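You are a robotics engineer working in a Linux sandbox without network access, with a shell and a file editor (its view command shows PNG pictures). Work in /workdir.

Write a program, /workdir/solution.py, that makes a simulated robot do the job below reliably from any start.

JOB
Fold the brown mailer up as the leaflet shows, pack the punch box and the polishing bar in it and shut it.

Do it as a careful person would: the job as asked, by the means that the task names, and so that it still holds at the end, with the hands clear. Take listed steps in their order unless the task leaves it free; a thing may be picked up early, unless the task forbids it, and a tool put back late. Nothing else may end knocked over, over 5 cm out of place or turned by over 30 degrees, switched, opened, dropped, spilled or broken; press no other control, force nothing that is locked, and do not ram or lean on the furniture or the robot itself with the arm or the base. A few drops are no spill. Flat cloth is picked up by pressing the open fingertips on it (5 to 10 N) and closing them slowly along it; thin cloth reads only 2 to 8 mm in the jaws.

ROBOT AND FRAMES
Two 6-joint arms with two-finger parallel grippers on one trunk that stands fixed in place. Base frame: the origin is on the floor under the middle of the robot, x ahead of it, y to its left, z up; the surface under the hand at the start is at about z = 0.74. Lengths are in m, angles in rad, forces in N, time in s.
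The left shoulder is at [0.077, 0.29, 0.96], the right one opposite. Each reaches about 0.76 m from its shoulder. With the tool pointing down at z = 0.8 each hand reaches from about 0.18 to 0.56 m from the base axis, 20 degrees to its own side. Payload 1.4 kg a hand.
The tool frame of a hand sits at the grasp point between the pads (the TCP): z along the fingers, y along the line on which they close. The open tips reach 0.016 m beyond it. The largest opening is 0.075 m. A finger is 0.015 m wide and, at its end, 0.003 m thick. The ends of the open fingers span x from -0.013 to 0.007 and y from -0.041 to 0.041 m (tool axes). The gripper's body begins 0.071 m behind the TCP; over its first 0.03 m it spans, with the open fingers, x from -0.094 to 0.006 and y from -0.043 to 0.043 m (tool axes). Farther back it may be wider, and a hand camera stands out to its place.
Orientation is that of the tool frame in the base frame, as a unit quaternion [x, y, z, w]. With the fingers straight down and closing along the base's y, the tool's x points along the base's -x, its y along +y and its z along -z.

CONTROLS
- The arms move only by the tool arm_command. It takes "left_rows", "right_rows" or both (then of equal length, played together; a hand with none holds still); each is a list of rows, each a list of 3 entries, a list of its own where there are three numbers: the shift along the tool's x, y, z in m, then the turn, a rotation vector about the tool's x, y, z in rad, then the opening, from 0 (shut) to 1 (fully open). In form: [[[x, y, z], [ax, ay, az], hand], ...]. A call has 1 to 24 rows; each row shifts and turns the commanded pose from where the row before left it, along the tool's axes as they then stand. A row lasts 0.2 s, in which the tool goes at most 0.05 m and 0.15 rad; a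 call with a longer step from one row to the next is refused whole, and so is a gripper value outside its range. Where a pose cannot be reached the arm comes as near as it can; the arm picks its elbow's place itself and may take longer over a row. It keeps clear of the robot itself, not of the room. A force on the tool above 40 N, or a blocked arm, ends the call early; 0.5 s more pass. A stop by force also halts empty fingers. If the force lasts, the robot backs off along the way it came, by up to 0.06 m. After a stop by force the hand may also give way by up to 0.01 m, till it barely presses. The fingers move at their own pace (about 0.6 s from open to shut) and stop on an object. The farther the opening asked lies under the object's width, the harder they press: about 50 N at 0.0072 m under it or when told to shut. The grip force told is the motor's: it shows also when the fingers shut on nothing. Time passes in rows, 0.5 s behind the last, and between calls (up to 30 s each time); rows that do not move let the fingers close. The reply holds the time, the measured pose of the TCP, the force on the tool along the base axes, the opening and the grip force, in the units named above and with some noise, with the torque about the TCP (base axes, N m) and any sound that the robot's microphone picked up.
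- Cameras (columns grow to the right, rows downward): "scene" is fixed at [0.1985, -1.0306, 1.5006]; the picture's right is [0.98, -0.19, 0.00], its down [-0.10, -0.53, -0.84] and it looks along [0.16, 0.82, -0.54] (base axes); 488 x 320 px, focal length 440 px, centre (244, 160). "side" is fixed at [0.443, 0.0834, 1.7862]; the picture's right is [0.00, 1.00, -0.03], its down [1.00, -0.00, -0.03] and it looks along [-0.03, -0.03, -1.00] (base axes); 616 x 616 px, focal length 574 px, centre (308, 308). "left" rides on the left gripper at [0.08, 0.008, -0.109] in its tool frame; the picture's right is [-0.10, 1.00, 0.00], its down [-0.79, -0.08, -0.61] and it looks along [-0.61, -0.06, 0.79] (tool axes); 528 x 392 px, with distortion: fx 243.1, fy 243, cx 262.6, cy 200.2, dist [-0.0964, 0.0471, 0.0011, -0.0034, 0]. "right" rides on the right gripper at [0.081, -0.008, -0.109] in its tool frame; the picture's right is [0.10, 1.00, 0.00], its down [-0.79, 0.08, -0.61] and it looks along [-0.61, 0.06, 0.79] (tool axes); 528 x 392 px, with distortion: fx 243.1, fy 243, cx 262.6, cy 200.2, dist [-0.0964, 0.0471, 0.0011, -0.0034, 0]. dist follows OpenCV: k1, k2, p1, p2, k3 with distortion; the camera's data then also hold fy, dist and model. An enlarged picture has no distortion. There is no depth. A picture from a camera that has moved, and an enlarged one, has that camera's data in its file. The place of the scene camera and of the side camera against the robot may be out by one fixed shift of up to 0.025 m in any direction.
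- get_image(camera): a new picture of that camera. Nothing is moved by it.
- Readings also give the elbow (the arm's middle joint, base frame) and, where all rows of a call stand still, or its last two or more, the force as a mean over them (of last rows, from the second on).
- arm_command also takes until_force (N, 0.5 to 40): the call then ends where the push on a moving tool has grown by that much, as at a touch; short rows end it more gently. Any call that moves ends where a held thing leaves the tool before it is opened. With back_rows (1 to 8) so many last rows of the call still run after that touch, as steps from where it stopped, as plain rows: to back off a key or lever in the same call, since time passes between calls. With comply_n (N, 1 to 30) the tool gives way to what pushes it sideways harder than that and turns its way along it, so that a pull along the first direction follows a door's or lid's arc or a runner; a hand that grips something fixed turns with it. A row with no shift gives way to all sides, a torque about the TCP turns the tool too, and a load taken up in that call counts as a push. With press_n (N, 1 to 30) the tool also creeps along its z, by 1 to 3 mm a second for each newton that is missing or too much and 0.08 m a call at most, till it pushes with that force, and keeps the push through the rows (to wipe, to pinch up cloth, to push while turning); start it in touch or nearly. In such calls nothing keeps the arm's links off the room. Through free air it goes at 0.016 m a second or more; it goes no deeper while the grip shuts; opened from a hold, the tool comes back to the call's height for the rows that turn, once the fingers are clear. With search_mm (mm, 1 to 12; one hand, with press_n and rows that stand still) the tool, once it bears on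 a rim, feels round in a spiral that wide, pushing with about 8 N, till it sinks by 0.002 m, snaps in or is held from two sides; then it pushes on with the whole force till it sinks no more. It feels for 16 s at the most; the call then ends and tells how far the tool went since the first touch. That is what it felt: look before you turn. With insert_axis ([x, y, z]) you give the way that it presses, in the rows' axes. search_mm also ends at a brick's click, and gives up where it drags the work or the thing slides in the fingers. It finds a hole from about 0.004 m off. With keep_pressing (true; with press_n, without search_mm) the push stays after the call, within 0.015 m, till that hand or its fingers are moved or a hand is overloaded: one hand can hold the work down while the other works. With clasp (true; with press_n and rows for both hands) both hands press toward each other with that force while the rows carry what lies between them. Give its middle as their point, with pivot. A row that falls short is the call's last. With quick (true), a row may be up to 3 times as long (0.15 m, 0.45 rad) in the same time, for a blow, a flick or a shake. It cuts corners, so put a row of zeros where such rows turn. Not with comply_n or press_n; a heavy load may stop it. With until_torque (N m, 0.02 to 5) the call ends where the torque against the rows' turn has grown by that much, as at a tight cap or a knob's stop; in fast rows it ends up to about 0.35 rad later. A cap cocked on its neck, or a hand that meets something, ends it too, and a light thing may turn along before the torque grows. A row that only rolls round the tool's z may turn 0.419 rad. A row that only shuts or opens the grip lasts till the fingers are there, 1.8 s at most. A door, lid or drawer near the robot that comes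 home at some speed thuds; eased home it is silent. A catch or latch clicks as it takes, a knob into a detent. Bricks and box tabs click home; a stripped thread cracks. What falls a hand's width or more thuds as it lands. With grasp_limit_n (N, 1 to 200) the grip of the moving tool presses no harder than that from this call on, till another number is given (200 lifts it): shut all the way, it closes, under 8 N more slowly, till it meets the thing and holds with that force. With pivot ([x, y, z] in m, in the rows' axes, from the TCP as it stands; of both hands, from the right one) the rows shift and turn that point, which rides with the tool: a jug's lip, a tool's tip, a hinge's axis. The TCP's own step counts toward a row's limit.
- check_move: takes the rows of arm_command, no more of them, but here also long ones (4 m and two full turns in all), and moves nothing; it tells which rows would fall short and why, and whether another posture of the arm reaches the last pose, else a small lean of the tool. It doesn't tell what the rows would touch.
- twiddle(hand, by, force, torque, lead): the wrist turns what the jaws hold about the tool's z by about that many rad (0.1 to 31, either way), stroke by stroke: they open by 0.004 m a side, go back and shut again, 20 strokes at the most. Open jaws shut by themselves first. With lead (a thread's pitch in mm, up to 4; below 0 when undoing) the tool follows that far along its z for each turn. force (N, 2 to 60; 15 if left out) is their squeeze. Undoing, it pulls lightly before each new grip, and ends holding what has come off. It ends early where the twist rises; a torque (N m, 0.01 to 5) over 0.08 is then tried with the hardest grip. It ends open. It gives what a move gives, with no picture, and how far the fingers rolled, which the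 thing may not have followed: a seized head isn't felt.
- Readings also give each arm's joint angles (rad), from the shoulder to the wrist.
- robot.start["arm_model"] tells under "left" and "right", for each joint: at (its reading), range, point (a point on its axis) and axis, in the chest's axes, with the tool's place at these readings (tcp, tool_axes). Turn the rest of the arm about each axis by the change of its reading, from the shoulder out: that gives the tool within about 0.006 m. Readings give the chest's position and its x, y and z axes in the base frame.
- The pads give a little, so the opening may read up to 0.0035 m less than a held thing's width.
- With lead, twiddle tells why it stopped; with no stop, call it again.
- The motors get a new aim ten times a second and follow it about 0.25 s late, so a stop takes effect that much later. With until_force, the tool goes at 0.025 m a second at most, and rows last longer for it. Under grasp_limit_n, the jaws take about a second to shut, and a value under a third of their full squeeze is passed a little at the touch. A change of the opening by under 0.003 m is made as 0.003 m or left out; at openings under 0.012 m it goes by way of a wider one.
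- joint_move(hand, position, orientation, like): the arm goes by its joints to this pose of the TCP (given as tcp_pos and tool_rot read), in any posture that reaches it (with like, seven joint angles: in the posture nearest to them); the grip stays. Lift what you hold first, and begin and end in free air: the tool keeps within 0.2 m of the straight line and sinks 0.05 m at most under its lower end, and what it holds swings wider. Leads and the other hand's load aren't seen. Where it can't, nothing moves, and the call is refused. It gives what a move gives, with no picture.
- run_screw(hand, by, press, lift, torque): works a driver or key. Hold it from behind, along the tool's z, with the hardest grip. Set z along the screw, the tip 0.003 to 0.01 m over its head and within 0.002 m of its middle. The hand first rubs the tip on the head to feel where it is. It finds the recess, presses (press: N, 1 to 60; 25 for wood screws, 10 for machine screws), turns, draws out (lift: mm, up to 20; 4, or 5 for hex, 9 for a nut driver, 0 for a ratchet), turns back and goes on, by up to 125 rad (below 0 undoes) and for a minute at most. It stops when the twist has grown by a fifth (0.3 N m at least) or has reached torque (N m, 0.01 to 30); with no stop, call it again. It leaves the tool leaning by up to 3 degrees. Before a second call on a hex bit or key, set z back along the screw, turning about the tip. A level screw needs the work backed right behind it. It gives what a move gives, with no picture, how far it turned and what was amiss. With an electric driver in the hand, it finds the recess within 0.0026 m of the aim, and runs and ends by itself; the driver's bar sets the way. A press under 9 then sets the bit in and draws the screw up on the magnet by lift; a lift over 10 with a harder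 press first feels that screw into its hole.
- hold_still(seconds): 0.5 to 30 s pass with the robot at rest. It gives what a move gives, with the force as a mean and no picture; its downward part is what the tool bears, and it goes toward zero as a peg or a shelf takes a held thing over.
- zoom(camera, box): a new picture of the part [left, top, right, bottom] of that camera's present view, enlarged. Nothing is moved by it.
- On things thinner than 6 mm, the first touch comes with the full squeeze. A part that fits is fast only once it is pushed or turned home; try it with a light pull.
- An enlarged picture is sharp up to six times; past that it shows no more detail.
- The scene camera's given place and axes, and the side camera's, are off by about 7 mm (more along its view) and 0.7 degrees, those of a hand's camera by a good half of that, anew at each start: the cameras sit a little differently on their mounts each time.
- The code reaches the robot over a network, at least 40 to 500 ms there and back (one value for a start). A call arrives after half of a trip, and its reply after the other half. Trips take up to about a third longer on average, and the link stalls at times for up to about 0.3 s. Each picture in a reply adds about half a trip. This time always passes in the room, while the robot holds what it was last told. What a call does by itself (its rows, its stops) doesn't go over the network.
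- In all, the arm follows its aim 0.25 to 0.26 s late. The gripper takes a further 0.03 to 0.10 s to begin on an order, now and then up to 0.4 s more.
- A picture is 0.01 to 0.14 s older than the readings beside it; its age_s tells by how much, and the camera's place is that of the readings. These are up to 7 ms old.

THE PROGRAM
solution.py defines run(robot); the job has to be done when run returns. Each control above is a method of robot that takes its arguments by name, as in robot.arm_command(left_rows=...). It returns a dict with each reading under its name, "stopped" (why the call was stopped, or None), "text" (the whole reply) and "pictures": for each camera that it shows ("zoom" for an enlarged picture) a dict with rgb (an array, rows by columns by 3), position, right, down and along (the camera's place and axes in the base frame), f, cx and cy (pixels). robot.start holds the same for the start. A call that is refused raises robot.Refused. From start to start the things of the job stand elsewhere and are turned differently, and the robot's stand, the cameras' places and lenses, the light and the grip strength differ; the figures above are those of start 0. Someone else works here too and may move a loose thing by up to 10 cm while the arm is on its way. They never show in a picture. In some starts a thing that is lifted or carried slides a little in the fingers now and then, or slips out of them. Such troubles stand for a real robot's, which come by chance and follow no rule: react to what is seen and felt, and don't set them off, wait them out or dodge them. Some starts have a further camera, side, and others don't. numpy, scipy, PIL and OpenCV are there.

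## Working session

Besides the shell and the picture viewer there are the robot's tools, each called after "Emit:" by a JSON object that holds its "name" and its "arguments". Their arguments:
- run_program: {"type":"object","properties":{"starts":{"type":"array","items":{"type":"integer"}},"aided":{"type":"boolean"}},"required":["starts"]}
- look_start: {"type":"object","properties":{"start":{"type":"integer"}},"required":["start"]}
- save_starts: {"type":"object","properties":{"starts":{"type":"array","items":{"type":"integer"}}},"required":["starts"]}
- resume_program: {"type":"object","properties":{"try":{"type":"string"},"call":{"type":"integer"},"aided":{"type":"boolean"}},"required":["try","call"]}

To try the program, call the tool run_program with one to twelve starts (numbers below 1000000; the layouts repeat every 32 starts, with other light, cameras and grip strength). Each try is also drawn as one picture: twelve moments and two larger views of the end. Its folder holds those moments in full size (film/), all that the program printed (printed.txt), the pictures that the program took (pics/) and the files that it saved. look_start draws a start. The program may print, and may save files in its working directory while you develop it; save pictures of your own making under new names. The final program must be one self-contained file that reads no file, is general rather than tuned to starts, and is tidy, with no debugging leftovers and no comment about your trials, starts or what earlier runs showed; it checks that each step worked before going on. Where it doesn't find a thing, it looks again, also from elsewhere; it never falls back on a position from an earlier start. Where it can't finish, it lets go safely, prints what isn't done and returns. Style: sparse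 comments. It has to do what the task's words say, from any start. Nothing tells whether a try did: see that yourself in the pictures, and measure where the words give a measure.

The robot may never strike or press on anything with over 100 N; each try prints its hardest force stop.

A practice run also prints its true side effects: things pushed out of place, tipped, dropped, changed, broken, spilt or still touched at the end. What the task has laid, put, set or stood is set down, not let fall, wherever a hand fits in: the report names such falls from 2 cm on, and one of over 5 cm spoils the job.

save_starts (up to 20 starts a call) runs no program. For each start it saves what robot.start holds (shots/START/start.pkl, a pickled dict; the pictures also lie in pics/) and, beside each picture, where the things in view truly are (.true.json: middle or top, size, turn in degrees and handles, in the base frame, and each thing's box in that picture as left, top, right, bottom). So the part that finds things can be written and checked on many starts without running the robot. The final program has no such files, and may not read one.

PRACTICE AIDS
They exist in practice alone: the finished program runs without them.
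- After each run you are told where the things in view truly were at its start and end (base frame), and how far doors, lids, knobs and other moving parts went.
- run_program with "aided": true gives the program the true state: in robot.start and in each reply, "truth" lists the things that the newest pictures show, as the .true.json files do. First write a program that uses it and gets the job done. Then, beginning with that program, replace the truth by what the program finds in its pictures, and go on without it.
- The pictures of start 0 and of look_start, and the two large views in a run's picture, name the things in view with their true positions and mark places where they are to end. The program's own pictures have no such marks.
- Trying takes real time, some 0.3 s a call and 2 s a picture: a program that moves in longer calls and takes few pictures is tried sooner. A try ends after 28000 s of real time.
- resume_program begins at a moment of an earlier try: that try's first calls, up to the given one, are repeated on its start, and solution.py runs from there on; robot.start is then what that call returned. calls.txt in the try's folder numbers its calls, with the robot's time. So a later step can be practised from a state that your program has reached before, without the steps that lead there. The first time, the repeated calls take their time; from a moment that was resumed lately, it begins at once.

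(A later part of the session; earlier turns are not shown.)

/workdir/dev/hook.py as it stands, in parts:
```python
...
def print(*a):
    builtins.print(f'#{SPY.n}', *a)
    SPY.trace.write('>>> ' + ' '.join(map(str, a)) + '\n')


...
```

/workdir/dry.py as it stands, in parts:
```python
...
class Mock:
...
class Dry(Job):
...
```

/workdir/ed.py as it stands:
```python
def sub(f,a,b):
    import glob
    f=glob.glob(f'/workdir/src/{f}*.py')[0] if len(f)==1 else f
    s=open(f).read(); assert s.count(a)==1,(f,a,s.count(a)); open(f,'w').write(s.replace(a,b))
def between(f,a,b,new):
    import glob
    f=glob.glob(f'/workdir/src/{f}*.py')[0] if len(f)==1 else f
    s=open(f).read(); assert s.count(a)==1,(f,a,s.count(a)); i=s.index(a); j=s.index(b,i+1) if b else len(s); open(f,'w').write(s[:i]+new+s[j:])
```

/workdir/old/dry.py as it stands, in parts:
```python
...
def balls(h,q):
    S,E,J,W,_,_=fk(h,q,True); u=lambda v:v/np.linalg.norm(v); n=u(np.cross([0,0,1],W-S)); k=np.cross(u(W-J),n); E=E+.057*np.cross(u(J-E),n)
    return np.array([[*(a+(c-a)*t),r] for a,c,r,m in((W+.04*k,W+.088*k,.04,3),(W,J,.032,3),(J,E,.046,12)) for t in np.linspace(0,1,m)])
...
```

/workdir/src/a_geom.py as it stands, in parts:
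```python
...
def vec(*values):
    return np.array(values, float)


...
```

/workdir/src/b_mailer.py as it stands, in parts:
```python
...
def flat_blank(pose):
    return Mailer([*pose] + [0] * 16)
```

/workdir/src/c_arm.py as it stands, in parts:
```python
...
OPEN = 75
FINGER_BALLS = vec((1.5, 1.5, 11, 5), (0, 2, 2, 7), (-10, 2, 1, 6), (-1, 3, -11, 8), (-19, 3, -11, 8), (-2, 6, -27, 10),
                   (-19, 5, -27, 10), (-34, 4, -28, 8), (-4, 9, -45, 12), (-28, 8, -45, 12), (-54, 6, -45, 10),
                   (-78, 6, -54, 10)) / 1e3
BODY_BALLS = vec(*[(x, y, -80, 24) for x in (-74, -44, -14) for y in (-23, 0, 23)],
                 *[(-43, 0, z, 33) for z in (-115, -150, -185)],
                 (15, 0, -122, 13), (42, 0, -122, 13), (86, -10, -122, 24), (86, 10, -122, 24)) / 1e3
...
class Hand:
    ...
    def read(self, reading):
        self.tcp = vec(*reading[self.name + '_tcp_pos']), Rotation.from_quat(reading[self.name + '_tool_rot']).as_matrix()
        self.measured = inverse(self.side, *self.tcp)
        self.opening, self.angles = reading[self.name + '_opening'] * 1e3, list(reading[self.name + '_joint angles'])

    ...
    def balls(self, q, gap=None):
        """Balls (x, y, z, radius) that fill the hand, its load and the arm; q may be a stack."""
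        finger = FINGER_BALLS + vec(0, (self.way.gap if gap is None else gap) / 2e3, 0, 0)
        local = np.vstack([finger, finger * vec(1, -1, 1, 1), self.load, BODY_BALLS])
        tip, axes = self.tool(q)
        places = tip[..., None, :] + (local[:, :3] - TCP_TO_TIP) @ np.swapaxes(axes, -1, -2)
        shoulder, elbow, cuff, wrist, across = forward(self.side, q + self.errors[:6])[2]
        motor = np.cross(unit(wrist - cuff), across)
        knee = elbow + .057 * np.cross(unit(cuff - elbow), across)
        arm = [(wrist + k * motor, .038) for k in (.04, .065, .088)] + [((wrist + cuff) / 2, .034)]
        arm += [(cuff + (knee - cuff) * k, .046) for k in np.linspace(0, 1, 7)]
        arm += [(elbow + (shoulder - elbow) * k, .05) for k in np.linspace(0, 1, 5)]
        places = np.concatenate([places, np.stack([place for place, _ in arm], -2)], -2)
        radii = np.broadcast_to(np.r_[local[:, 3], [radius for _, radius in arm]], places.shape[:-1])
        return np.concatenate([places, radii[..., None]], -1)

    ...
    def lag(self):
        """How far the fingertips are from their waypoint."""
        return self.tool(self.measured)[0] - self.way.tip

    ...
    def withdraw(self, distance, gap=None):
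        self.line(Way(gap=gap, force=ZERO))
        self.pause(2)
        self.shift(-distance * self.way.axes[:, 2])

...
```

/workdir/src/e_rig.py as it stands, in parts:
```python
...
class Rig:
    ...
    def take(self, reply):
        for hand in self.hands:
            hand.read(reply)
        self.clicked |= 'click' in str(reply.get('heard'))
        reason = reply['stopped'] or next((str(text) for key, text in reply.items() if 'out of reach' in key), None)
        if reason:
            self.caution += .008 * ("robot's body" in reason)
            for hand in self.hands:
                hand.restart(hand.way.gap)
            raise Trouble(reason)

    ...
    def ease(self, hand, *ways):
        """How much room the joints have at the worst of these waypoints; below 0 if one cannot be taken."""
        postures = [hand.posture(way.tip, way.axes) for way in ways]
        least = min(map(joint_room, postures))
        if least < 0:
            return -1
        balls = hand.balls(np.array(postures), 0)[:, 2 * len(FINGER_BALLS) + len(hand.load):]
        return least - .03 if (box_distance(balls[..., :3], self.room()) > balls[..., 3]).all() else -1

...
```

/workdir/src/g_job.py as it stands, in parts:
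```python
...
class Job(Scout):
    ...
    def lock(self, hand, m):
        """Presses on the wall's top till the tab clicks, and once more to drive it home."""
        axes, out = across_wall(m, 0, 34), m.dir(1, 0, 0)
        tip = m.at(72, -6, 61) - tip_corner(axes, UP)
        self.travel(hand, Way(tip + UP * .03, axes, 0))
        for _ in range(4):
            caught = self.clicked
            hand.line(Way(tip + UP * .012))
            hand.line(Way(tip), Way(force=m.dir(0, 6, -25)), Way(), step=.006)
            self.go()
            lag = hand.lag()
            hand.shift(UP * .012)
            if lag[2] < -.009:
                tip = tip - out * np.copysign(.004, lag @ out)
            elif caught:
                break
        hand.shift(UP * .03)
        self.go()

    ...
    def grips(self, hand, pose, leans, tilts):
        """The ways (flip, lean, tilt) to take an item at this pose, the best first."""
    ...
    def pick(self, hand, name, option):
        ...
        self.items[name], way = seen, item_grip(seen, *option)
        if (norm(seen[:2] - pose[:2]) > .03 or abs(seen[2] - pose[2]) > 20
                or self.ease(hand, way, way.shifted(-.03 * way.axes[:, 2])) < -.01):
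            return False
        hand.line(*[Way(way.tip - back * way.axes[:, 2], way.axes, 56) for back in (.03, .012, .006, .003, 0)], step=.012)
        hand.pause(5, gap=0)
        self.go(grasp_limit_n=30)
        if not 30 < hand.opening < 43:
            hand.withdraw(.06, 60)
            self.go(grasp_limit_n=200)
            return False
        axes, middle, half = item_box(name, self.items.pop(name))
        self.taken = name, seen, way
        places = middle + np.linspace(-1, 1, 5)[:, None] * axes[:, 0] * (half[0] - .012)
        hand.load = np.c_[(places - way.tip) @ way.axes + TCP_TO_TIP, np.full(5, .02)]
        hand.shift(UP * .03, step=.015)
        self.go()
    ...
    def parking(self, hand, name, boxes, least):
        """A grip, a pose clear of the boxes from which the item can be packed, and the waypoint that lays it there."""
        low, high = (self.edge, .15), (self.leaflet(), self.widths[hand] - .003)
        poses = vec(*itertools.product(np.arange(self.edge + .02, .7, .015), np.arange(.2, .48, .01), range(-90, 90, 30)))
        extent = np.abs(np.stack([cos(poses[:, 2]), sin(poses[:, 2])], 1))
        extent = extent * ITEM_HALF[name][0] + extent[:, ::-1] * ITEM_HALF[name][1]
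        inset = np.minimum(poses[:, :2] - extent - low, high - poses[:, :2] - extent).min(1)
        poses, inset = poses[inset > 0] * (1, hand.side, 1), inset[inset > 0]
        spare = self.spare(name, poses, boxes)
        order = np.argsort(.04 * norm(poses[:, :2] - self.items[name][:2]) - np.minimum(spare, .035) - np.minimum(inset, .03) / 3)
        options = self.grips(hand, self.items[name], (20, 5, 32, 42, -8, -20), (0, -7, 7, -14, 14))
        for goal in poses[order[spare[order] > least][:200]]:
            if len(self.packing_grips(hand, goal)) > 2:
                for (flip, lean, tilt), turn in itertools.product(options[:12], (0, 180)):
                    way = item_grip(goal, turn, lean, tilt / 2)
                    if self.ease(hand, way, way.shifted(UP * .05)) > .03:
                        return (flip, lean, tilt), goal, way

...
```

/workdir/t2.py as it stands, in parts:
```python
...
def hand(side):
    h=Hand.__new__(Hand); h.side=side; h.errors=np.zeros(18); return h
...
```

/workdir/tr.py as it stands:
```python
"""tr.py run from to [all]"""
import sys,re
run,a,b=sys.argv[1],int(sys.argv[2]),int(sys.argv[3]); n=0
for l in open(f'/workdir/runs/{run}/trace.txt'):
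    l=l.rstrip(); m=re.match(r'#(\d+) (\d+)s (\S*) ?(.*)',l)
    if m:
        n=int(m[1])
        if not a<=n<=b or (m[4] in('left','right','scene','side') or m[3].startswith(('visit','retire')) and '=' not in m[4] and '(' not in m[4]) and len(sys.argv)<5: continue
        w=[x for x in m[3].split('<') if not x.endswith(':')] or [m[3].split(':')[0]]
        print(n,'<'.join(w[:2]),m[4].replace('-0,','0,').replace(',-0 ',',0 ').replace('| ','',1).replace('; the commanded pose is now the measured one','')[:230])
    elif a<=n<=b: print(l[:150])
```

```bash
cd /workdir; grep -n "FINGER_BALLS" src/*.py; python3 - <<'E'
from ed import *
sub('c','''FINGER_BALLS = vec((1.5, 1.5, 11, 5), (0, 2, 2, 7), (-10, 2, 1, 6), (-1, 3, -11, 8), (-19, 3, -11, 8), (-2, 6, -27, 10),
                   (-19, 5, -27, 10), (-34, 4, -28, 8), (-4, 9, -45, 12), (-28, 8, -45, 12), (-54, 6, -45, 10),
                   (-78, 6, -54, 10)) / 1e3
''','''BLADE_BALLS = vec((1.5, 1.5, 11, 5), (0, 2, 2, 7), (-10, 2, 1, 6), (-1, 3, -11, 8), (-19, 3, -11, 8), (-2, 6, -27, 10),
                  (-19, 5, -27, 10), (-34, 4, -28, 8)) / 1e3
KNUCKLE_BALLS = vec((-4, 9, -45, 12), (-28, 8, -45, 12), (-54, 6, -45, 10), (-78, 6, -54, 10)) / 1e3
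''')
sub('c','''        """Balls (x, y, z, radius) that fill the hand, its load and the arm; q may be a stack."""
        finger = FINGER_BALLS + vec(0, (self.way.gap if gap is None else gap) / 2e3, 0, 0)
        local = np.vstack([finger, finger * vec(1, -1, 1, 1), self.load, BODY_BALLS])
''','''        """Balls (x, y, z, radius) that fill the load, the fingers, the hand and the arm; q may be a stack."""
        spread = vec(0, (self.way.gap if gap is None else gap) / 2e3, 0, 0)
        fingers = [(part + spread) * (1, side, 1, 1) for part in (BLADE_BALLS, KNUCKLE_BALLS) for side in (1, -1)]
        local = np.vstack([self.load, *fingers, BODY_BALLS])
''')
sub('e','hand.balls(np.array(postures), 0)[:, 2 * len(FINGER_BALLS) + len(hand.load):]','hand.balls(np.array(postures), 50)[:, len(hand.load) + 2 * len(BLADE_BALLS):]')
sub('e','self.caution += .008 *','self.caution += .004 *')
sub('g','hand.withdraw(.06, 60)','hand.withdraw(.06, hand.opening + 10)')
E
cat > t9.py <<'E'
exec(open('dry.py').read().split("if __name__")[0])
m=Mock(3,False); j=Dry(m); j.mailer=flat_blank(vec(.42,-.04,-70)); j.edge=.397; j.widths={j.left:.5,j.right:.5}
for p in [(.73,.34,-30),(.73,-.24,0),(.76,-.32,0),(.72,-.26,0),(.72,.3,-90),(.75,.3,-60)]:
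    h=j.left if p[1]>0 else j.right
    print(p,j.grips(h,vec(*p),(20,5,32,42,-8,-20,52,-35),(0,-7,7,-14,14,-21,21))[:8])
j.edge=.194
for p in [(.212,.247,-78),(.226,.249,-90),(.22,.3,-90),(.22,.2,-90),(.25,.25,0),(.24,.3,-45),(.24,.3,45),(.24,-.3,45),(.215,-.35,90)]:
    h=j.left if p[1]>0 else j.right
    print(p,j.grips(h,vec(*p),(20,5,32,42,-8,-20,52,-35),(0,-7,7,-14,14,-21,21))[:6])
E
python3 t9.py
```

```text
src/c_arm.py:12:FINGER_BALLS = vec((1.5, 1.5, 11, 5), (0, 2, 2, 7), (-10, 2, 1, 6), (-1, 3, -11, 8), (-19, 3, -11, 8), (-2, 6, -27, 10),
src/c_arm.py:160:        finger = FINGER_BALLS + vec(0, (self.way.gap if gap is None else gap) / 2e3, 0, 0)
src/e_rig.py:111:        balls = hand.balls(np.array(postures), 0)[:, 2 * len(FINGER_BALLS) + len(hand.load):]
(0.73, 0.34, -30) [(0, 52, 0), (0, 42, 21)]
(0.73, -0.24, 0) [(0, 52, 0)]
(0.76, -0.32, 0) [(0, 52, 0)]
(0.72, -0.26, 0) [(0, 52, 0), (0, 42, 0), (0, 42, 7), (0, 42, 14), (0, 42, 21)]
(0.72, 0.3, -90) []
(0.75, 0.3, -60) []
(0.212, 0.247, -78) [(0, 5, -21), (0, -35, -14), (0, -8, -21), (0, -20, -21), (0, -35, -21)]
(0.226, 0.249, -90) [(0, 20, -7), (0, 32, -7), (180, 5, 7), (0, 5, -7), (180, -8, 7), (0, 20, -14)]
(0.22, 0.3, -90) [(180, 20, 14), (0, 20, -14), (180, 5, 14), (0, 5, -14), (180, 20, 21), (0, 20, -21)]
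(0.22, 0.2, -90) [(0, 20, -14), (0, 32, -14), (0, 5, -14), (0, 42, -14), (0, 20, -21), (180, -8, 14)]
(0.25, 0.25, 0) [(0, -20, 0), (0, -35, 0), (0, -20, 7), (0, -20, -7), (0, -35, -7), (0, -35, 7)]
(0.24, 0.3, -45) [(0, -20, 0), (0, -35, 0), (0, -8, -7), (0, -20, 7), (0, -20, -7), (0, -35, 7)]
(0.24, 0.3, 45) [(0, -20, 0), (0, -35, 0), (0, -8, 7), (0, -20, 7), (0, -20, -7), (0, -35, 7)]
(0.24, -0.3, 45) [(0, -20, 0), (0, -35, 0), (0, -8, 7), (0, -20, 7), (0, -20, -7), (0, -35, 7)]
(0.215, -0.35, 90) [(180, 20, -21), (180, 32, -21), (180, 5, -21), (0, 5, 21), (180, -8, -21), (0, -8, 21)]
```

```bash
cd /workdir; python3 - <<'E'
from ed import *
sub('g','(20, 5, 32, 42, -8, -20), (0, -7, 7, -14, 14))','(20, 5, 32, 42, 48, -8, -20), (0, -7, 7, -14, 14, -21, 21))')
E
(Q=1 python3 dry.py $(seq 0 15) > a.txt 2>&1 &  Q=1 python3 dry.py $(seq 16 31) > b.txt 2>&1 ; wait); cat a.txt b.txt | grep -v joint | cut -c1-200 | awk '/^[0-9]/{printf "\n%s %s %s",$1,$2,$3; next}{printf " |%s",$0}' | tr -s ' '
```

```text
0 0.25 ok | park pun -5->[0.48 0.37 0. ] 40 | park pol -5->[ 0.3 -0.31 -90. ] 41
1 0.25 ok | park pun -5->[ 0.3 0.33 -90. ] 46 | park pol -5->[ 0.39 -0.35 0. ] 35
2 0.25 ok | park pun -5->[ 0.3 0.25 -60. ] 33 | park pol 18->[ 0.47 -0.42 0. ] 40
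3 0.4 ok | park pun -5->[ 0.65 0.36 -30. ] 42 | park pol -5->[ 0.69 -0.29 0. ] 33
4 0.3 ok | park pun -5->[0.49 0.37 0. ] 40 | park pol -5->[ 0.61 -0.37 30. ] 40
5 0.2 ok | park pun -5->[0.49 0.37 0. ] 40 | park pol -5->[ 0.25 -0.27 -90. ] 38
6 0.2 ok | park pun -5->[ 0.26 0.28 -90. ] 33 | park pol -5->[ 0.32 -0.37 -60. ] 38
7 0.25 ok | park pol -5->[ 0.3 -0.31 -90. ] 41
8 0.3 ok | park pun 19->[ 0.43 0.36 60. ] 37 | park pol -5->[ 0.32 -0.3 -90. ] 38
9 0.3 ok | park pol -5->[ 0.64 -0.35 30. ] 38
10 0.2 ok | park pun -5->[ 0.29 0.3 -90. ] 35
11 0.35 ok | park pun -5->[0.67 0.34 0. ] 35
12 0.35 ok | park pun -5->[0.52 0.4 0. ] 36 | park pol -5->[ 0.69 -0.31 0. ] 37
13 0.3 ok | park pun -5->[ 0.53 0.43 -30. ] 39 | park pol -5->[ 0.4 -0.32 0. ] 34
14 0.35 ok | park pun -5->[0.67 0.34 0. ] 35 | park pol -5->[ 0.52 -0.42 30. ] 36
15 0.3 ok | park pun -5->[ 0.56 0.39 -30. ] 37 | park pol -5->[ 0.41 -0.34 -30. ] 36
16 0.35 ok | park pun -5->[0.67 0.34 0. ] 35 | park pol -5->[ 0.54 -0.41 30. ] 35
17 0.35 ok | park pun -5->[ 0.66 0.34 -30. ] 40 | park pol -5->[ 0.57 -0.37 0. ] 40
18 0.25 ok | park pun 12->[ 0.54 0.39 -30. ] 36 | park pol -5->[ 0.39 -0.35 0. ] 35
19 0.3 ok | park pun -5->[ 0.34 0.24 -90. ] 17 | park pol -5->[ 0.4 -0.39 -30. ] 36
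20 0.25 ok | park pun -5->[ 0.3 0.25 -60. ] 33
21 0.2 ok | park pun -5->[ 0.26 0.28 -90. ] 33 | park pol -5->[ 0.31 -0.34 -90. ] 35
22 0.3 ok | park pun -5->[0.4 0.34 0. ] 30 | park pol -5->[ 0.58 -0.4 30. ] 39
23 0.2 ok | park pun -5->[ 0.29 0.35 -90. ] 37 | park pol -5->[ 0.31 -0.34 60. ] 13 | park pol 18->NONE | park pol 20->[ 0.29 -0.31 60. ] 43
24 0.3 ok | park pun -5->[ 0.61 0.37 -30. ] 41 | park pol -5->[ 0.41 -0.34 -30. ] 36
25 0.3 ok | park pun -5->[0.4 0.26 0. ] 18 | park pol -5->[ 0.38 -0.46 -60. ] 37
26 0.2 ok | park pun -5->[ 0.26 0.28 -90. ] 33
27 0.3 ok | park pun -5->[0.5 0.4 0. ] 36 | park pol -5->[ 0.32 -0.27 -90. ] 39
28 0.3 ok | park pun -5->[0.4 0.34 0. ] 29 | park pol -5->[ 0.53 -0.41 30. ] 35
29 0.3 ok | park pun -5->[0.62 0.38 0. ] 41 | park pol -5->[ 0.61 -0.37 30. ] 40
30 0.25 ok | park pol -5->[ 0.3 -0.27 -90. ] 37
31 0.25 ok | park pun -5->[0.51 0.37 0. ] 40 | park pol -5->[ 0.3 -0.31 -90. ] 41
```

```bash
cd /workdir; python3 tr.py 080_start3255 196 236 | cut -c1-260; python3 tr.py 076_start2004 1 1 >/dev/null; grep -h "force on the tool" runs/07[4-6]_*/printed.txt | cut -c1-150
```

```text
look 440,-2,-86.1 share 0.90 ERR -0,-1,0.0 (0.1s)
198 roll:422<fold_side:390 433,2,-86.2 back=69 tilt13(u-1,v13) |l -55,50,126 e-2,-1,-2 F1,6,0 o2
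199 roll:425<fold_side:390 434,2,-85.1 tilt13(u-1,v13) |r 196,27,3 e0,0,-3 F3,5,-2 o0
200 roll:428<fold_side:390 436,2,-86.3 oR=9 tR=5 iR=5 |l -57,77,98 e-3,-2,1 F-1,-6,2 o2 |r 192,27,21 e1,0,0 F1,2,-2 o0
201 upright:132<roll:430 435,2,-85.7 back=88 lid=2 |l -58,47,97 e-5,-1,-5 F-1,-1,12 o2 |r 193,27,21 e1,0,0 F2,4,-2 o0
look 435,1,-85.5 share 0.88 ERR 0,-1,0.2 (0.0s)
205 roll:436<fold_side:390 434,2,-86.0 oR=87 tR=7 |l -58,47,98 e-5,-1,-5 F0,1,14 o2 |r 78,6,104 e-4,-2,0 F0,2,-1 o0
206 roll:439<fold_side:390 434,2,-86.0 oR=90 tR=10 iR=8 |l -59,47,97 e-5,-1,-5 F-1,1,12 o2 |r 98,7,69 e-3,-1,1 F0,0,0 o60
207 roll:443<fold_side:390 434,2,-86.0 tR=82 iR=19 |l -59,47,97 e-5,-1,-5 F0,0,12 o2 |r 80,5,42 e2,-2,-2 F3,-4,8 o64
208 roll:446<fold_side:390 434,2,-85.8 feR=89 oR=88 tR=86 iR=61 |l -58,47,97 e-5,-1,-5 F-1,0,13 o2 |r 74,8,33 e9,2,-1 F1,-1,3 o38
209 seat:478<seat:1077 434,2,-86.0 feR=91 iR=73 |l -59,47,97 e-5,-1,-5 F-1,2,13 o2 |r 69,7,30 e1,6,5 F-1,0,3 o23 tab49.19,4.07 o89.4 t85.7 b88.2
210 seat:482<seat:1077 434,2,-86.0 feR=90 oR=90 tR=68 iR=112 |l -58,47,97 e-5,-1,-5 F-1,0,13 o2 |r 75,8,30 e0,6,8 F0,-1,4 o8.6/41N tab71.61,1.71 o90.0 t67.8 b88.4
211 seat:489<seat:1077 434,2,-86.0 tR=71 iR=98 |l -58,47,97 e-5,-1,-5 F0,0,14 o2 |r 73,8,25 e-2,7,5 F1,0,2 o20 tab60.33,2.65 o89.1 t71.2 b88.3
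212 seat:491<seat:1077 434,2,-86.0 tR=69 iR=111 |l -58,47,98 e-5,-1,-5 F-1,0,13 o2 |r 74,6,23 e-1,4,3 F3,-4,3 o9.1/13N tab71.56,1.58 o90.0 t68.9 b88.5
213 seat:493<seat:1077 439,3,-86.0 back=82 lid=8 iR=109 tilt2(u1,v1) |l -56,52,105 e-3,9,2 F0,-1,0 o2 |r 76,2,8 e0,5,-6 F0,-1,1 o10.4/3N tab70.18,1.57 o89.8 t69.4 b82.4 stopped=stopped in row 8 (right hand): the force on the tool passed its limit at 40 
>>> lock the right side wall: stopped in row 8 (right hand): the force on the tool passed its limit at 40 N (the readings are from after the stop); th
214 recover:824<attempt:853 404,-16,-79.3 back=79 oR=88 tR=61 iR=93 tilt20(u15,v-13) |l -104,94,163 e1,-7,-7 F0,-2,-4 o27 |r 61,-3,82 e2,-4,-6 F4,-4,0 o35
215 attempt:849< 404,-16,-79.3 tilt20(u15,v-13) |l -122,48,163 e-1,-7,-3 F-1,-4,0 o75
216 attempt:849< 404,-16,-79.3 tilt20(u15,v-13)
217 attempt:849< 358,-28,-82.1 back=72 lid=10 tR=46 iR=63 |r 63,-59,221 e2,-1,-3 F0,-6,-5 o75
218 attempt:849< 358,-28,-82.1
>>> look 358,-28,-82.0 back=73 lid=10 oR=51 tR=56 iR=54 share 0.89 ERR 1,0,0.1 oR=-38 tR=9 iR=-9 (8.3s)
223 attempt:849< 358,-27,-82.1 feR=87 beR=87 oR=51 |l -175,-25,231 e-1,-1,0 F1,1,1 o75
224 attempt:849< 358,-27,-82.1 |r 37,-128,218 e1,0,-1 F0,2,1 o75
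look 359,-28,-81.9 tR=52 iR=58 share 0.87 ERR 1,-1,0.2 tR=6 iR=-5 (4.5s)
229 fetch:225<hold_lid:107 358,-27,-82.0 |l -330,-2,239 e0,0,0 F0,0,-2 o75
230 fetch:225<hold_lid:107 358,-27,-82.1 |r 264,-85,238 e0,0,-1 F-4,-2,-2 o75
231 pinch:74<fetch:230 359,-27,-81.8 |l -25,-54,33 e0,0,1 F-2,0,0 o2
232 fetch:232<hold_lid:107 436,-2,-90.1 |l -26,-52,32 e1,-2,0 F-4,-6,3 o2
233 fetch:235<hold_lid:107 436,-2,-90.1 |l -60,-60,80 e-1,0,-2 F3,9,-1 o22
234 fetch:236<hold_lid:107 436,-2,-90.1 |l -127,-80,217 e0,1,0 F1,1,1 o75
235 fetch:236<hold_lid:107 436,-2,-90.1 |r 114,-72,260 e0,1,-2 F1,-1,-1 o75
lock the right side wall: stopped in row 14 (right hand): the force on the tool passed its limit at 40 N (the readings are from after the stop); the c
lock the right side wall: stopped in row 17 (right hand): the force on the tool passed its limit at 40 N (the readings are from after the stop); the c
```

```bash
cd /workdir; for d in runs/080_*; do echo $d; grep -E "^#[0-9]+ [0-9]+s lock" $d/trace.txt | sed -E 's/^(#[0-9]+) .*(\|[lr] [^|]*)(\|[lr] [^|]*)$/\1 \2 \3/' | cut -c1-170; done | head -70
```

```text
runs/080_start2004
#233 |l -56,43,95 e-3,-3,-7 F-0,-0,13 o2  |r 79,-3,58 e6,-4,-7 F0,-6,23 o0 tab70.39,-1.46 o89.9 t94.8 b91.3
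#234 |l -57,43,95 e-3,-3,-7 F-2,2,13 o2  |r 75,2,109 e3,1,2 F-4,7,-1 o0 tab70.38,-1.42 o89.6 t94.8 b91.3
#279 |l -72,0,56 e-1,-2,-9 F-1,-6,22 o0  |r 61,42,97 e3,-1,-5 F-2,4,12 o2 tab70.59,-1.42 o89.6 t94.8 b91.3
#280 |l -62,-13,26 e5,-16,-39 F5,0,9 o0  |r 61,43,98 e3,-1,-5 F-0,2,12 o2 tab70.38,-1.41 o89.6 t94.7 b91.3
#281 |l -73,-0,56 e-3,-3,-9 F2,-3,24 o0  |r 61,43,97 e3,-1,-5 F-2,3,11 o2 tab70.59,-1.47 o89.6 t95.2 b91.3
#282 |l -72,4,110 e-1,1,3 F1,1,-3 o0  |r 61,43,98 e3,-1,-5 F-1,3,12 o2 tab70.59,-1.45 o89.6 t95.0 b91.3
runs/080_start2015
#216 |l -57,43,96 e-2,-2,-6 F0,2,10 o2  |r 72,-5,58 e1,-5,-7 F-1,-6,23 o0 tab70.31,-0.01 o89.6 t83.1 b91.3 heard=click
#217 |l -57,43,96 e-2,-2,-6 F-0,2,12 o2  |r 72,-5,56 e1,-5,-9 F1,-6,22 o0 tab71.11,-1.43 o89.6 t94.8 b91.1
#218 |l -57,43,96 e-3,-2,-6 F-0,1,13 o2  |r 71,1,108 e-0,1,1 F1,-2,-3 o0 tab70.37,-1.32 o89.5 t94.1 b91.0
#260 |l -73,-4,59 e-0,-4,-6 F1,-3,23 o0  |r 56,41,97 e0,-0,-5 F-0,4,12 o2 tab70.49,-1.47 o89.6 t95.2 b91.3
#261 |l -71,3,109 e1,2,2 F1,1,-3 o0  |r 56,41,98 e0,-0,-5 F0,4,12 o2 tab70.38,-1.44 o89.6 t95.0 b91.3
runs/080_start3205
#226 |l -61,48,98 e-6,-9,-4 F-2,2,16 o2  |r 73,-3,59 e1,-3,-6 F-0,-5,24 o0 tab70.40,-0.11 o89.5 t84.0 b88.4 heard=click
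#227 |l -61,48,98 e-6,-10,-4 F-2,3,16 o2  |r 72,-5,58 e1,-4,-7 F-1,-4,24 o0 tab71.54,-1.44 o89.6 t94.9 b89.2
#228 |l -61,47,99 e-6,-10,-4 F-2,3,15 o2  |r 69,-1,105 e-2,-1,-2 F1,-2,-2 o0 tab70.37,-1.33 o89.5 t94.2 b89.2
#271 |l -76,-4,59 e-4,-4,-6 F-0,-4,24 o0  |r 57,42,98 e2,1,-5 F0,4,13 o2 tab70.49,-1.47 o89.6 t95.2 b91.3
#272 |l -72,1,107 e-0,2,0 F0,-1,-3 o0  |r 57,42,98 e2,1,-5 F1,3,14 o2 tab70.49,-1.45 o89.6 t95.0 b91.3
runs/080_start3223
#243 |l -58,49,97 e-4,-5,-6 F-1,-1,13 o2  |r 75,-3,59 e3,-3,-6 F1,-4,23 o0 tab70.40,-0.11 o89.5 t84.0 b88.4 heard=click
#244 |l -58,49,97 e-4,-5,-6 F-1,-0,14 o2  |r 74,-4,57 e2,-5,-7 F0,-5,24 o0 tab71.54,-1.44 o89.6 t94.9 b88.6
#245 |l -58,49,97 e-4,-5,-6 F-1,0,13 o2  |r 69,0,105 e-3,0,-2 F3,-4,-2 o0 tab70.26,-1.31 o89.5 t94.0 b88.5
#287 |l -75,-2,59 e-4,-3,-6 F0,-4,24 o0  |r 57,43,96 e1,0,-6 F-0,4,12 o2 tab70.38,-1.47 o89.6 t95.2 b91.3
#288 |l -72,2,108 e-0,0,1 F5,8,-2 o0  |r 57,43,96 e1,0,-6 F0,3,12 o2 tab70.38,-1.44 o89.6 t95.0 b91.3
runs/080_start3238
#218 |l -57,46,96 e-3,-4,-6 F0,1,14 o2  |r 75,-4,60 e3,-5,-5 F-1,-4,24 o0 tab70.30,-0.08 o89.5 t83.8 b88.7 heard=click
#219 |l -57,45,96 e-3,-4,-6 F1,1,12 o2  |r 75,-3,60 e3,-4,-5 F-0,-5,25 o0 tab70.38,-1.47 o89.6 t95.2 b89.2
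#220 |l -57,45,96 e-3,-4,-6 F-0,1,14 o2  |r 73,2,109 e1,1,2 F-4,6,-2 o0 tab70.38,-1.43 o89.5 t95.0 b89.3
#262 |l -72,-3,56 e-0,-4,-9 F0,-4,21 o0  |r 59,43,98 e2,-0,-4 F-1,3,12 o2 tab71.01,-1.43 o89.6 t94.8 b91.1
#263 |l -71,0,108 e1,-0,1 F-5,-5,-1 o0  |r 59,42,98 e2,-1,-4 F1,4,13 o2 tab70.37,-1.31 o89.5 t94.0 b91.1
runs/080_start3253
#206 |l -57,42,97 e-0,-3,-6 F2,3,13 o2  |r 76,-8,55 e6,-9,-10 F-1,-3,27 o0 tab71.33,-1.48 o89.7 t95.1 b91.3
#207 |l -57,42,97 e-1,-4,-5 F2,5,12 o2  |r 65,-27,28 e-2,-27,-37 F-4,1,11 o0 tab70.48,-1.37 o89.5 t94.5 b91.3
#208 |l -57,42,97 e-1,-4,-6 F1,5,13 o2  |r 64,-24,27 e-7,-24,-38 F-5,-1,10 o0 tab70.38,-1.41 o89.5 t94.8 b91.3
#209 |l -57,43,97 e-1,-4,-5 F3,4,12 o2  |r 77,-8,57 e2,-9,-8 F-1,-4,24 o0 tab70.38,-1.47 o89.6 t95.2 b91.3
#210 |l -57,42,97 e-1,-4,-5 F1,4,13 o2  |r 75,-3,105 e0,-4,-1 F2,-5,-3 o0 tab70.38,-1.43 o89.5 t95.0 b91.3
#253 |l -74,-3,58 e-2,-3,-7 F-1,-5,23 o0  |r 59,43,98 e3,0,-5 F-1,4,12 o2 tab70.38,-1.47 o89.6 t95.2 b91.3
#254 |l -72,-1,111 e0,-1,4 F-1,-1,-2 o0  |r 59,43,98 e3,0,-4 F1,3,13 o2 tab70.28,-1.44 o89.6 t95.0 b91.3
runs/080_start3255
#269 |l -57,49,97 e-1,-1,-6 F0,0,13 o2  |r 77,-4,57 e4,-5,-7 F-0,-6,24 o0 tab70.70,-1.46 o89.7 t95.0 b87.7
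#270 |l -57,49,97 e-1,-1,-5 F0,-0,14 o2  |r 73,2,108 e0,1,1 F-0,-1,-2 o0 tab70.69,-1.42 o89.5 t94.9 b87.8
#312 |l -65,-14,32 e7,-19,-33 F5,1,10 o0  |r 59,44,97 e3,-3,-5 F-0,4,14 o2 tab70.40,-0.13 o89.5 t84.2 b90.5
#313 |l -74,3,60 e1,-2,-5 F0,-4,23 o0  |r 60,45,97 e3,-4,-5 F-0,4,13 o2 tab70.38,-1.47 o89.6 t95.2 b90.5
#314 |l -72,6,109 e3,1,3 F-0,-1,-1 o0  |r 60,45,97 e3,-4,-5 F0,4,13 o2 tab70.38,-1.43 o89.5 t95.0 b90.5
runs/080_start3258
#216 |l -58,47,95 e-3,-7,-7 F-1,-1,13 o2  |r 73,-3,60 e1,-3,-5 F-1,-6,23 o0 tab70.32,0.10 o89.5 t82.3 b89.4 heard=click
#217 |l -58,47,95 e-3,-7,-7 F-1,-1,14 o2  |r 73,-3,59 e1,-3,-6 F0,-4,22 o0 tab71.54,-1.47 o89.6 t95.1 b89.5
#218 |l -58,47,95 e-3,-7,-7 F-0,0,13 o2  |r 72,2,107 e0,2,-0 F-6,5,-2 o0 tab71.54,-1.45 o89.6 t95.0 b89.5
#276 |l -74,-4,58 e-2,-4,-7 F0,-5,24 o0  |r 59,46,97 e2,-6,-5 F-0,-0,13 o2 tab70.38,-1.47 o89.6 t95.2 b90.0
#277 |l -72,0,107 e-0,1,0 F1,1,-3 o0  |r 59,45,98 e2,-6,-5 F0,-1,13 o2 tab70.27,-1.43 o89.5 t95.0 b90.0
```

```bash
cd /workdir; python3 - <<'E'
from ed import *
sub('g','if lag[2] < -.009:','if lag[2] < -.014:')
E
python3 mk.py from=080_start3258:8 tries=4
```

```text
resume 080_start3258 call 281
```

Emit:
{"name": "resume_program", "arguments": {"try": "080_start3258", "call": 281, "aided": true}}

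```text
start 3258: the program ran to its end; ended at 834 s after 143 calls; force stops 0; side effects: none; picture: runs/081_start3258/film.png
truly, at the start (base frame, m): brown mailer middle [0.385, -0.123, 0.741], turned -106.0 degrees; punch box middle [0.369, 0.161, 0.748], turned -42.0 degrees; brown mailer inside top [0.389, -0.124, 0.743], turned -106.0 degrees; polishing bar middle [0.305, -0.412, 0.748], turned -90.0 degrees; brown mailer left front ear middle [0.338, -0.011, 0.741], turned to -0.0 degrees (shut 90.0, open 0.0); brown mailer front wall middle [0.311, -0.102, 0.741], turned to 0.0 degrees (shut 90.0, open 0.0); brown mailer left outer wall middle [0.414, -0.019, 0.741], turned to -0.0 degrees (shut 90.0, open 0.0); brown mailer left wall top middle [0.423, 0.012, 0.741], turned to -0.0 degrees (shut 90.0, open 0.0); brown mailer right wall top middle [0.347, -0.259, 0.741], turned to -0.0 degrees (shut 90.0, open 0.0); brown mailer right inner wall middle [0.338, -0.29, 0.741], turned to -0.0 degrees (shut 90.0, open 0.0); brown mailer right outer wall middle [0.356, -0.227, 0.741], turned to -0.0 degrees (shut 90.0, open 0.0); brown mailer left inner wall middle [0.432, 0.043, 0.741], turned to -0.0 degrees (shut 90.0, open 0.0); brown mailer right front ear middle [0.287, -0.195, 0.741], turned to -0.0 degrees (shut 90.0, open 0.0); brown mailer right back ear middle [0.432, -0.236, 0.741], turned to 0.0 degrees (shut 90.0, open 0.0); brown mailer left back ear middle [0.484, -0.052, 0.741], turned to 0.0 degrees (shut 90.0, open 0.0); brown mailer right lid wing middle [0.508, -0.249, 0.741], turned to 0.0 degrees (shut 90.0, open 0.0)
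truly, at the end (base frame, m): brown mailer middle [0.427, 0.002, 0.741], turned -87.0 degrees; punch box middle [0.433, 0.006, 0.751], turned -84.0 degrees; brown mailer inside top [0.431, 0.002, 0.743], turned -87.0 degrees; polishing bar middle [0.43, 0.003, 0.768], turned 91.0 degrees; brown mailer left wall top middle [0.423, 0.077, 0.8], turned to 93.6 degrees (shut 90.0, open 0.0); brown mailer right wall top middle [0.43, -0.073, 0.8], turned to 91.5 degrees (shut 90.0, open 0.0); brown mailer left front ear middle [0.395, 0.076, 0.77], turned to 89.4 degrees (shut 90.0, open 0.0); brown mailer left outer wall middle [0.423, 0.08, 0.771], turned to 89.5 degrees (shut 90.0, open 0.0); brown mailer right front ear middle [0.403, -0.074, 0.77], turned to 89.4 degrees (shut 90.0, open 0.0); brown mailer left inner wall middle [0.423, 0.073, 0.771], turned to 85.7 degrees (shut 90.0, open 0.0); brown mailer left lid wing middle [0.425, 0.068, 0.777], turned to 92.8 degrees (shut 90.0, open 0.0); brown mailer right outer wall middle [0.431, -0.076, 0.771], turned to 89.5 degrees (shut 90.0, open 0.0); brown mailer left back ear middle [0.449, 0.078, 0.769], turned to 89.4 degrees (shut 90.0, open 0.0); brown mailer right inner wall middle [0.43, -0.069, 0.772], turned to 87.8 degrees (shut 90.0, open 0.0); brown mailer right lid wing middle [0.432, -0.065, 0.777], turned to 90.6 degrees (shut 90.0, open 0.0); brown mailer right back ear middle [0.457, -0.072, 0.769], turned to 89.4 degrees (shut 90.0, open 0.0)
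truly, parts that move: brown mailer left front ear turns from 90 (shut) to 0 (open) degrees: -0 at the start, -1.5 to 163.2 on the way, 89.4 at the end; brown mailer front wall turns from 90 (shut) to 0 (open) degrees: 0 at the start, 0 to 134.8 on the way, 89.1 at the end; brown mailer left outer wall turns from 90 (shut) to 0 (open) degrees: -0 at the start, -0.1 to 90.5 on the way, 89.5 at the end; brown mailer left wall top turns from 90 (shut) to 0 (open) degrees: -0 at the start, -0 to 99.2 on the way, 93.6 at the end; brown mailer right wall top turns from 90 (shut) to 0 (open) degrees: -0 at the start, -0.1 to 95.1 on the way, 91.5 at the end; brown mailer right inner wall turns from 90 (shut) to 0 (open) degrees: -0 at the start, -0.1 to 111.3 on the way, 87.8 at the end; brown mailer right outer wall turns from 90 (shut) to 0 (open) degrees: -0 at the start, -0.1 to 90.4 on the way, 89.5 at the end; brown mailer left inner wall turns from 90 (shut) to 0 (open) degrees: -0 at the start, -0 to 108.9 on the way, 85.7 at the end
#422 824s stage 13 shut the lid: ok in 1
```

```bash
cd /workdir; grep -E "pick|pun\(|set_down" runs/081_start3258/trace.txt | cut -c1-230 | head -20; python3 mk.py final; cp -r src bak/src_082; cp solution.py bak/solution_082.py; python3 -m pyflakes solution.py 2>&1 | head; awk 'length>135' solution.py | wc -l; wc -l solution.py
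```

```text
#282 532s anchor:<retire:<carry:115<hold_lid:112<pack:646<attempt:849 | 436,-7,-93.5 front=89 back=90 feR=89 beR=89 oR=90 tR=93 iR=86 feL=89 beL=89 oL=90 tL=95 iL=84 pun(279,280,748,-91,0) pol(305,-412,748,-90,0) |l -300,-146,238 
#290 544s pick:541<pack:652<attempt:849 | 418,-37,-70.6 |l -378,-17,63 e-2,-3,-3 F1,1,0 o75 |r 59,43,98 e-1,1,-4 F-1,4,13 o2
#291 544s pick:542<pack:652<attempt:849 left
#292 551s pick:553<pack:652<attempt:849 | 418,-37,-70.6 pun(226,249,748,-90,0) |l -349,-41,5 e-1,-5,-2 F-1,1,0 o0 |r 59,43,98 e-1,1,-4 F-1,4,13 o2
#293 553s pick:556<pack:652<attempt:849 | 418,-37,-70.6 |l -377,-21,56 e-2,0,-2 F3,-3,-3 o10.0/0N |r 59,43,98 e-1,1,-4 F-0,3,13 o2
#294 554s pick:541<pack:652<attempt:849 | 418,-37,-70.6 |l -381,-17,66 e-2,2,-0 F1,-1,-1 o75 |r 59,43,98 e-1,0,-4 F0,3,13 o2
#295 554s pick:542<pack:652<attempt:849 left
#296 557s anchor:<visit:<scan:<locate:<pick:544<pack:652<attempt:849 | 418,-37,-70.4 |l -471,-24,187 e-4,0,2 F0,0,0 o75 |r 59,43,99 e-1,1,-4 F-0,4,13 o2
#297 557s scan:<locate:<pick:544<pack:652<attempt:849 left
#298 563s pick:541<park:631<pack:650<attempt:849 | 418,-37,-70.6 |l -360,-73,87 e-30,7,12 F-0,3,0 o75 |r 59,43,98 e-1,0,-4 F-1,4,13 o2
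#299 567s pick:541<park:631<pack:650<attempt:849 | 418,-37,-70.6 |l -330,-82,76 e0,-2,1 F-0,1,0 o75 |r 59,43,98 e-1,0,-4 F-1,3,12 o2
#300 567s pick:542<park:631<pack:650<attempt:849 left
#301 573s pick:541<park:631<pack:650<attempt:849 | 418,-37,-70.7 |l -364,-62,77 e-11,5,6 F-1,-2,1 o75 |r 59,43,98 e-1,-0,-4 F-1,3,13 o2
#302 574s pick:541<park:631<pack:650<attempt:849 | 417,-37,-70.6 |l -355,-69,70 e-2,-2,-0 F-0,0,1 o75 |r 60,43,98 e-1,-0,-4 F-1,3,12 o2
#303 574s pick:542<park:631<pack:650<attempt:849 left
#304 579s pick:553<park:631<pack:650<attempt:849 | 417,-37,-70.7 |l -337,-95,10 e0,2,1 F-1,1,4 o38 |r 59,43,98 e-1,-0,-4 F-1,3,12 o2
#305 581s pick:563<park:631<pack:650<attempt:849 | 417,-37,-70.7 pun(223,250,773,-89,6) |l -338,-97,37 e-1,1,-1 F-0,-1,-3 o37 |r 59,43,98 e-1,-0,-4 F-1,2,13 o2
#306 584s set_down:568<lay:578<park:632<pack:650<attempt:849 | 417,-37,-70.7 pun(251,250,748,-90,0) |l -328,-70,10 e-2,-0,3 F-2,-2,10 o37 |r 59,43,98 e-1,-0,-4 F-1,3,13 o2
#307 585s set_down:573<lay:578<park:632<pack:650<attempt:849 | 417,-37,-70.7 |l -329,-73,8 e-3,-3,1 F-1,-1,4 o44 |r 59,43,98 e-1,-0,-4 F0,3,14 o2
#309 588s pick:541<pack:652<attempt:849 | 417,-37,-70.9 |l -358,-56,65 e-1,-3,-1 F1,0,1 o75 |r 59,43,98 e-1,-0,-4 F-0,3,13 o2
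python3.13: No module named pyflakes
8
2130 solution.py
```

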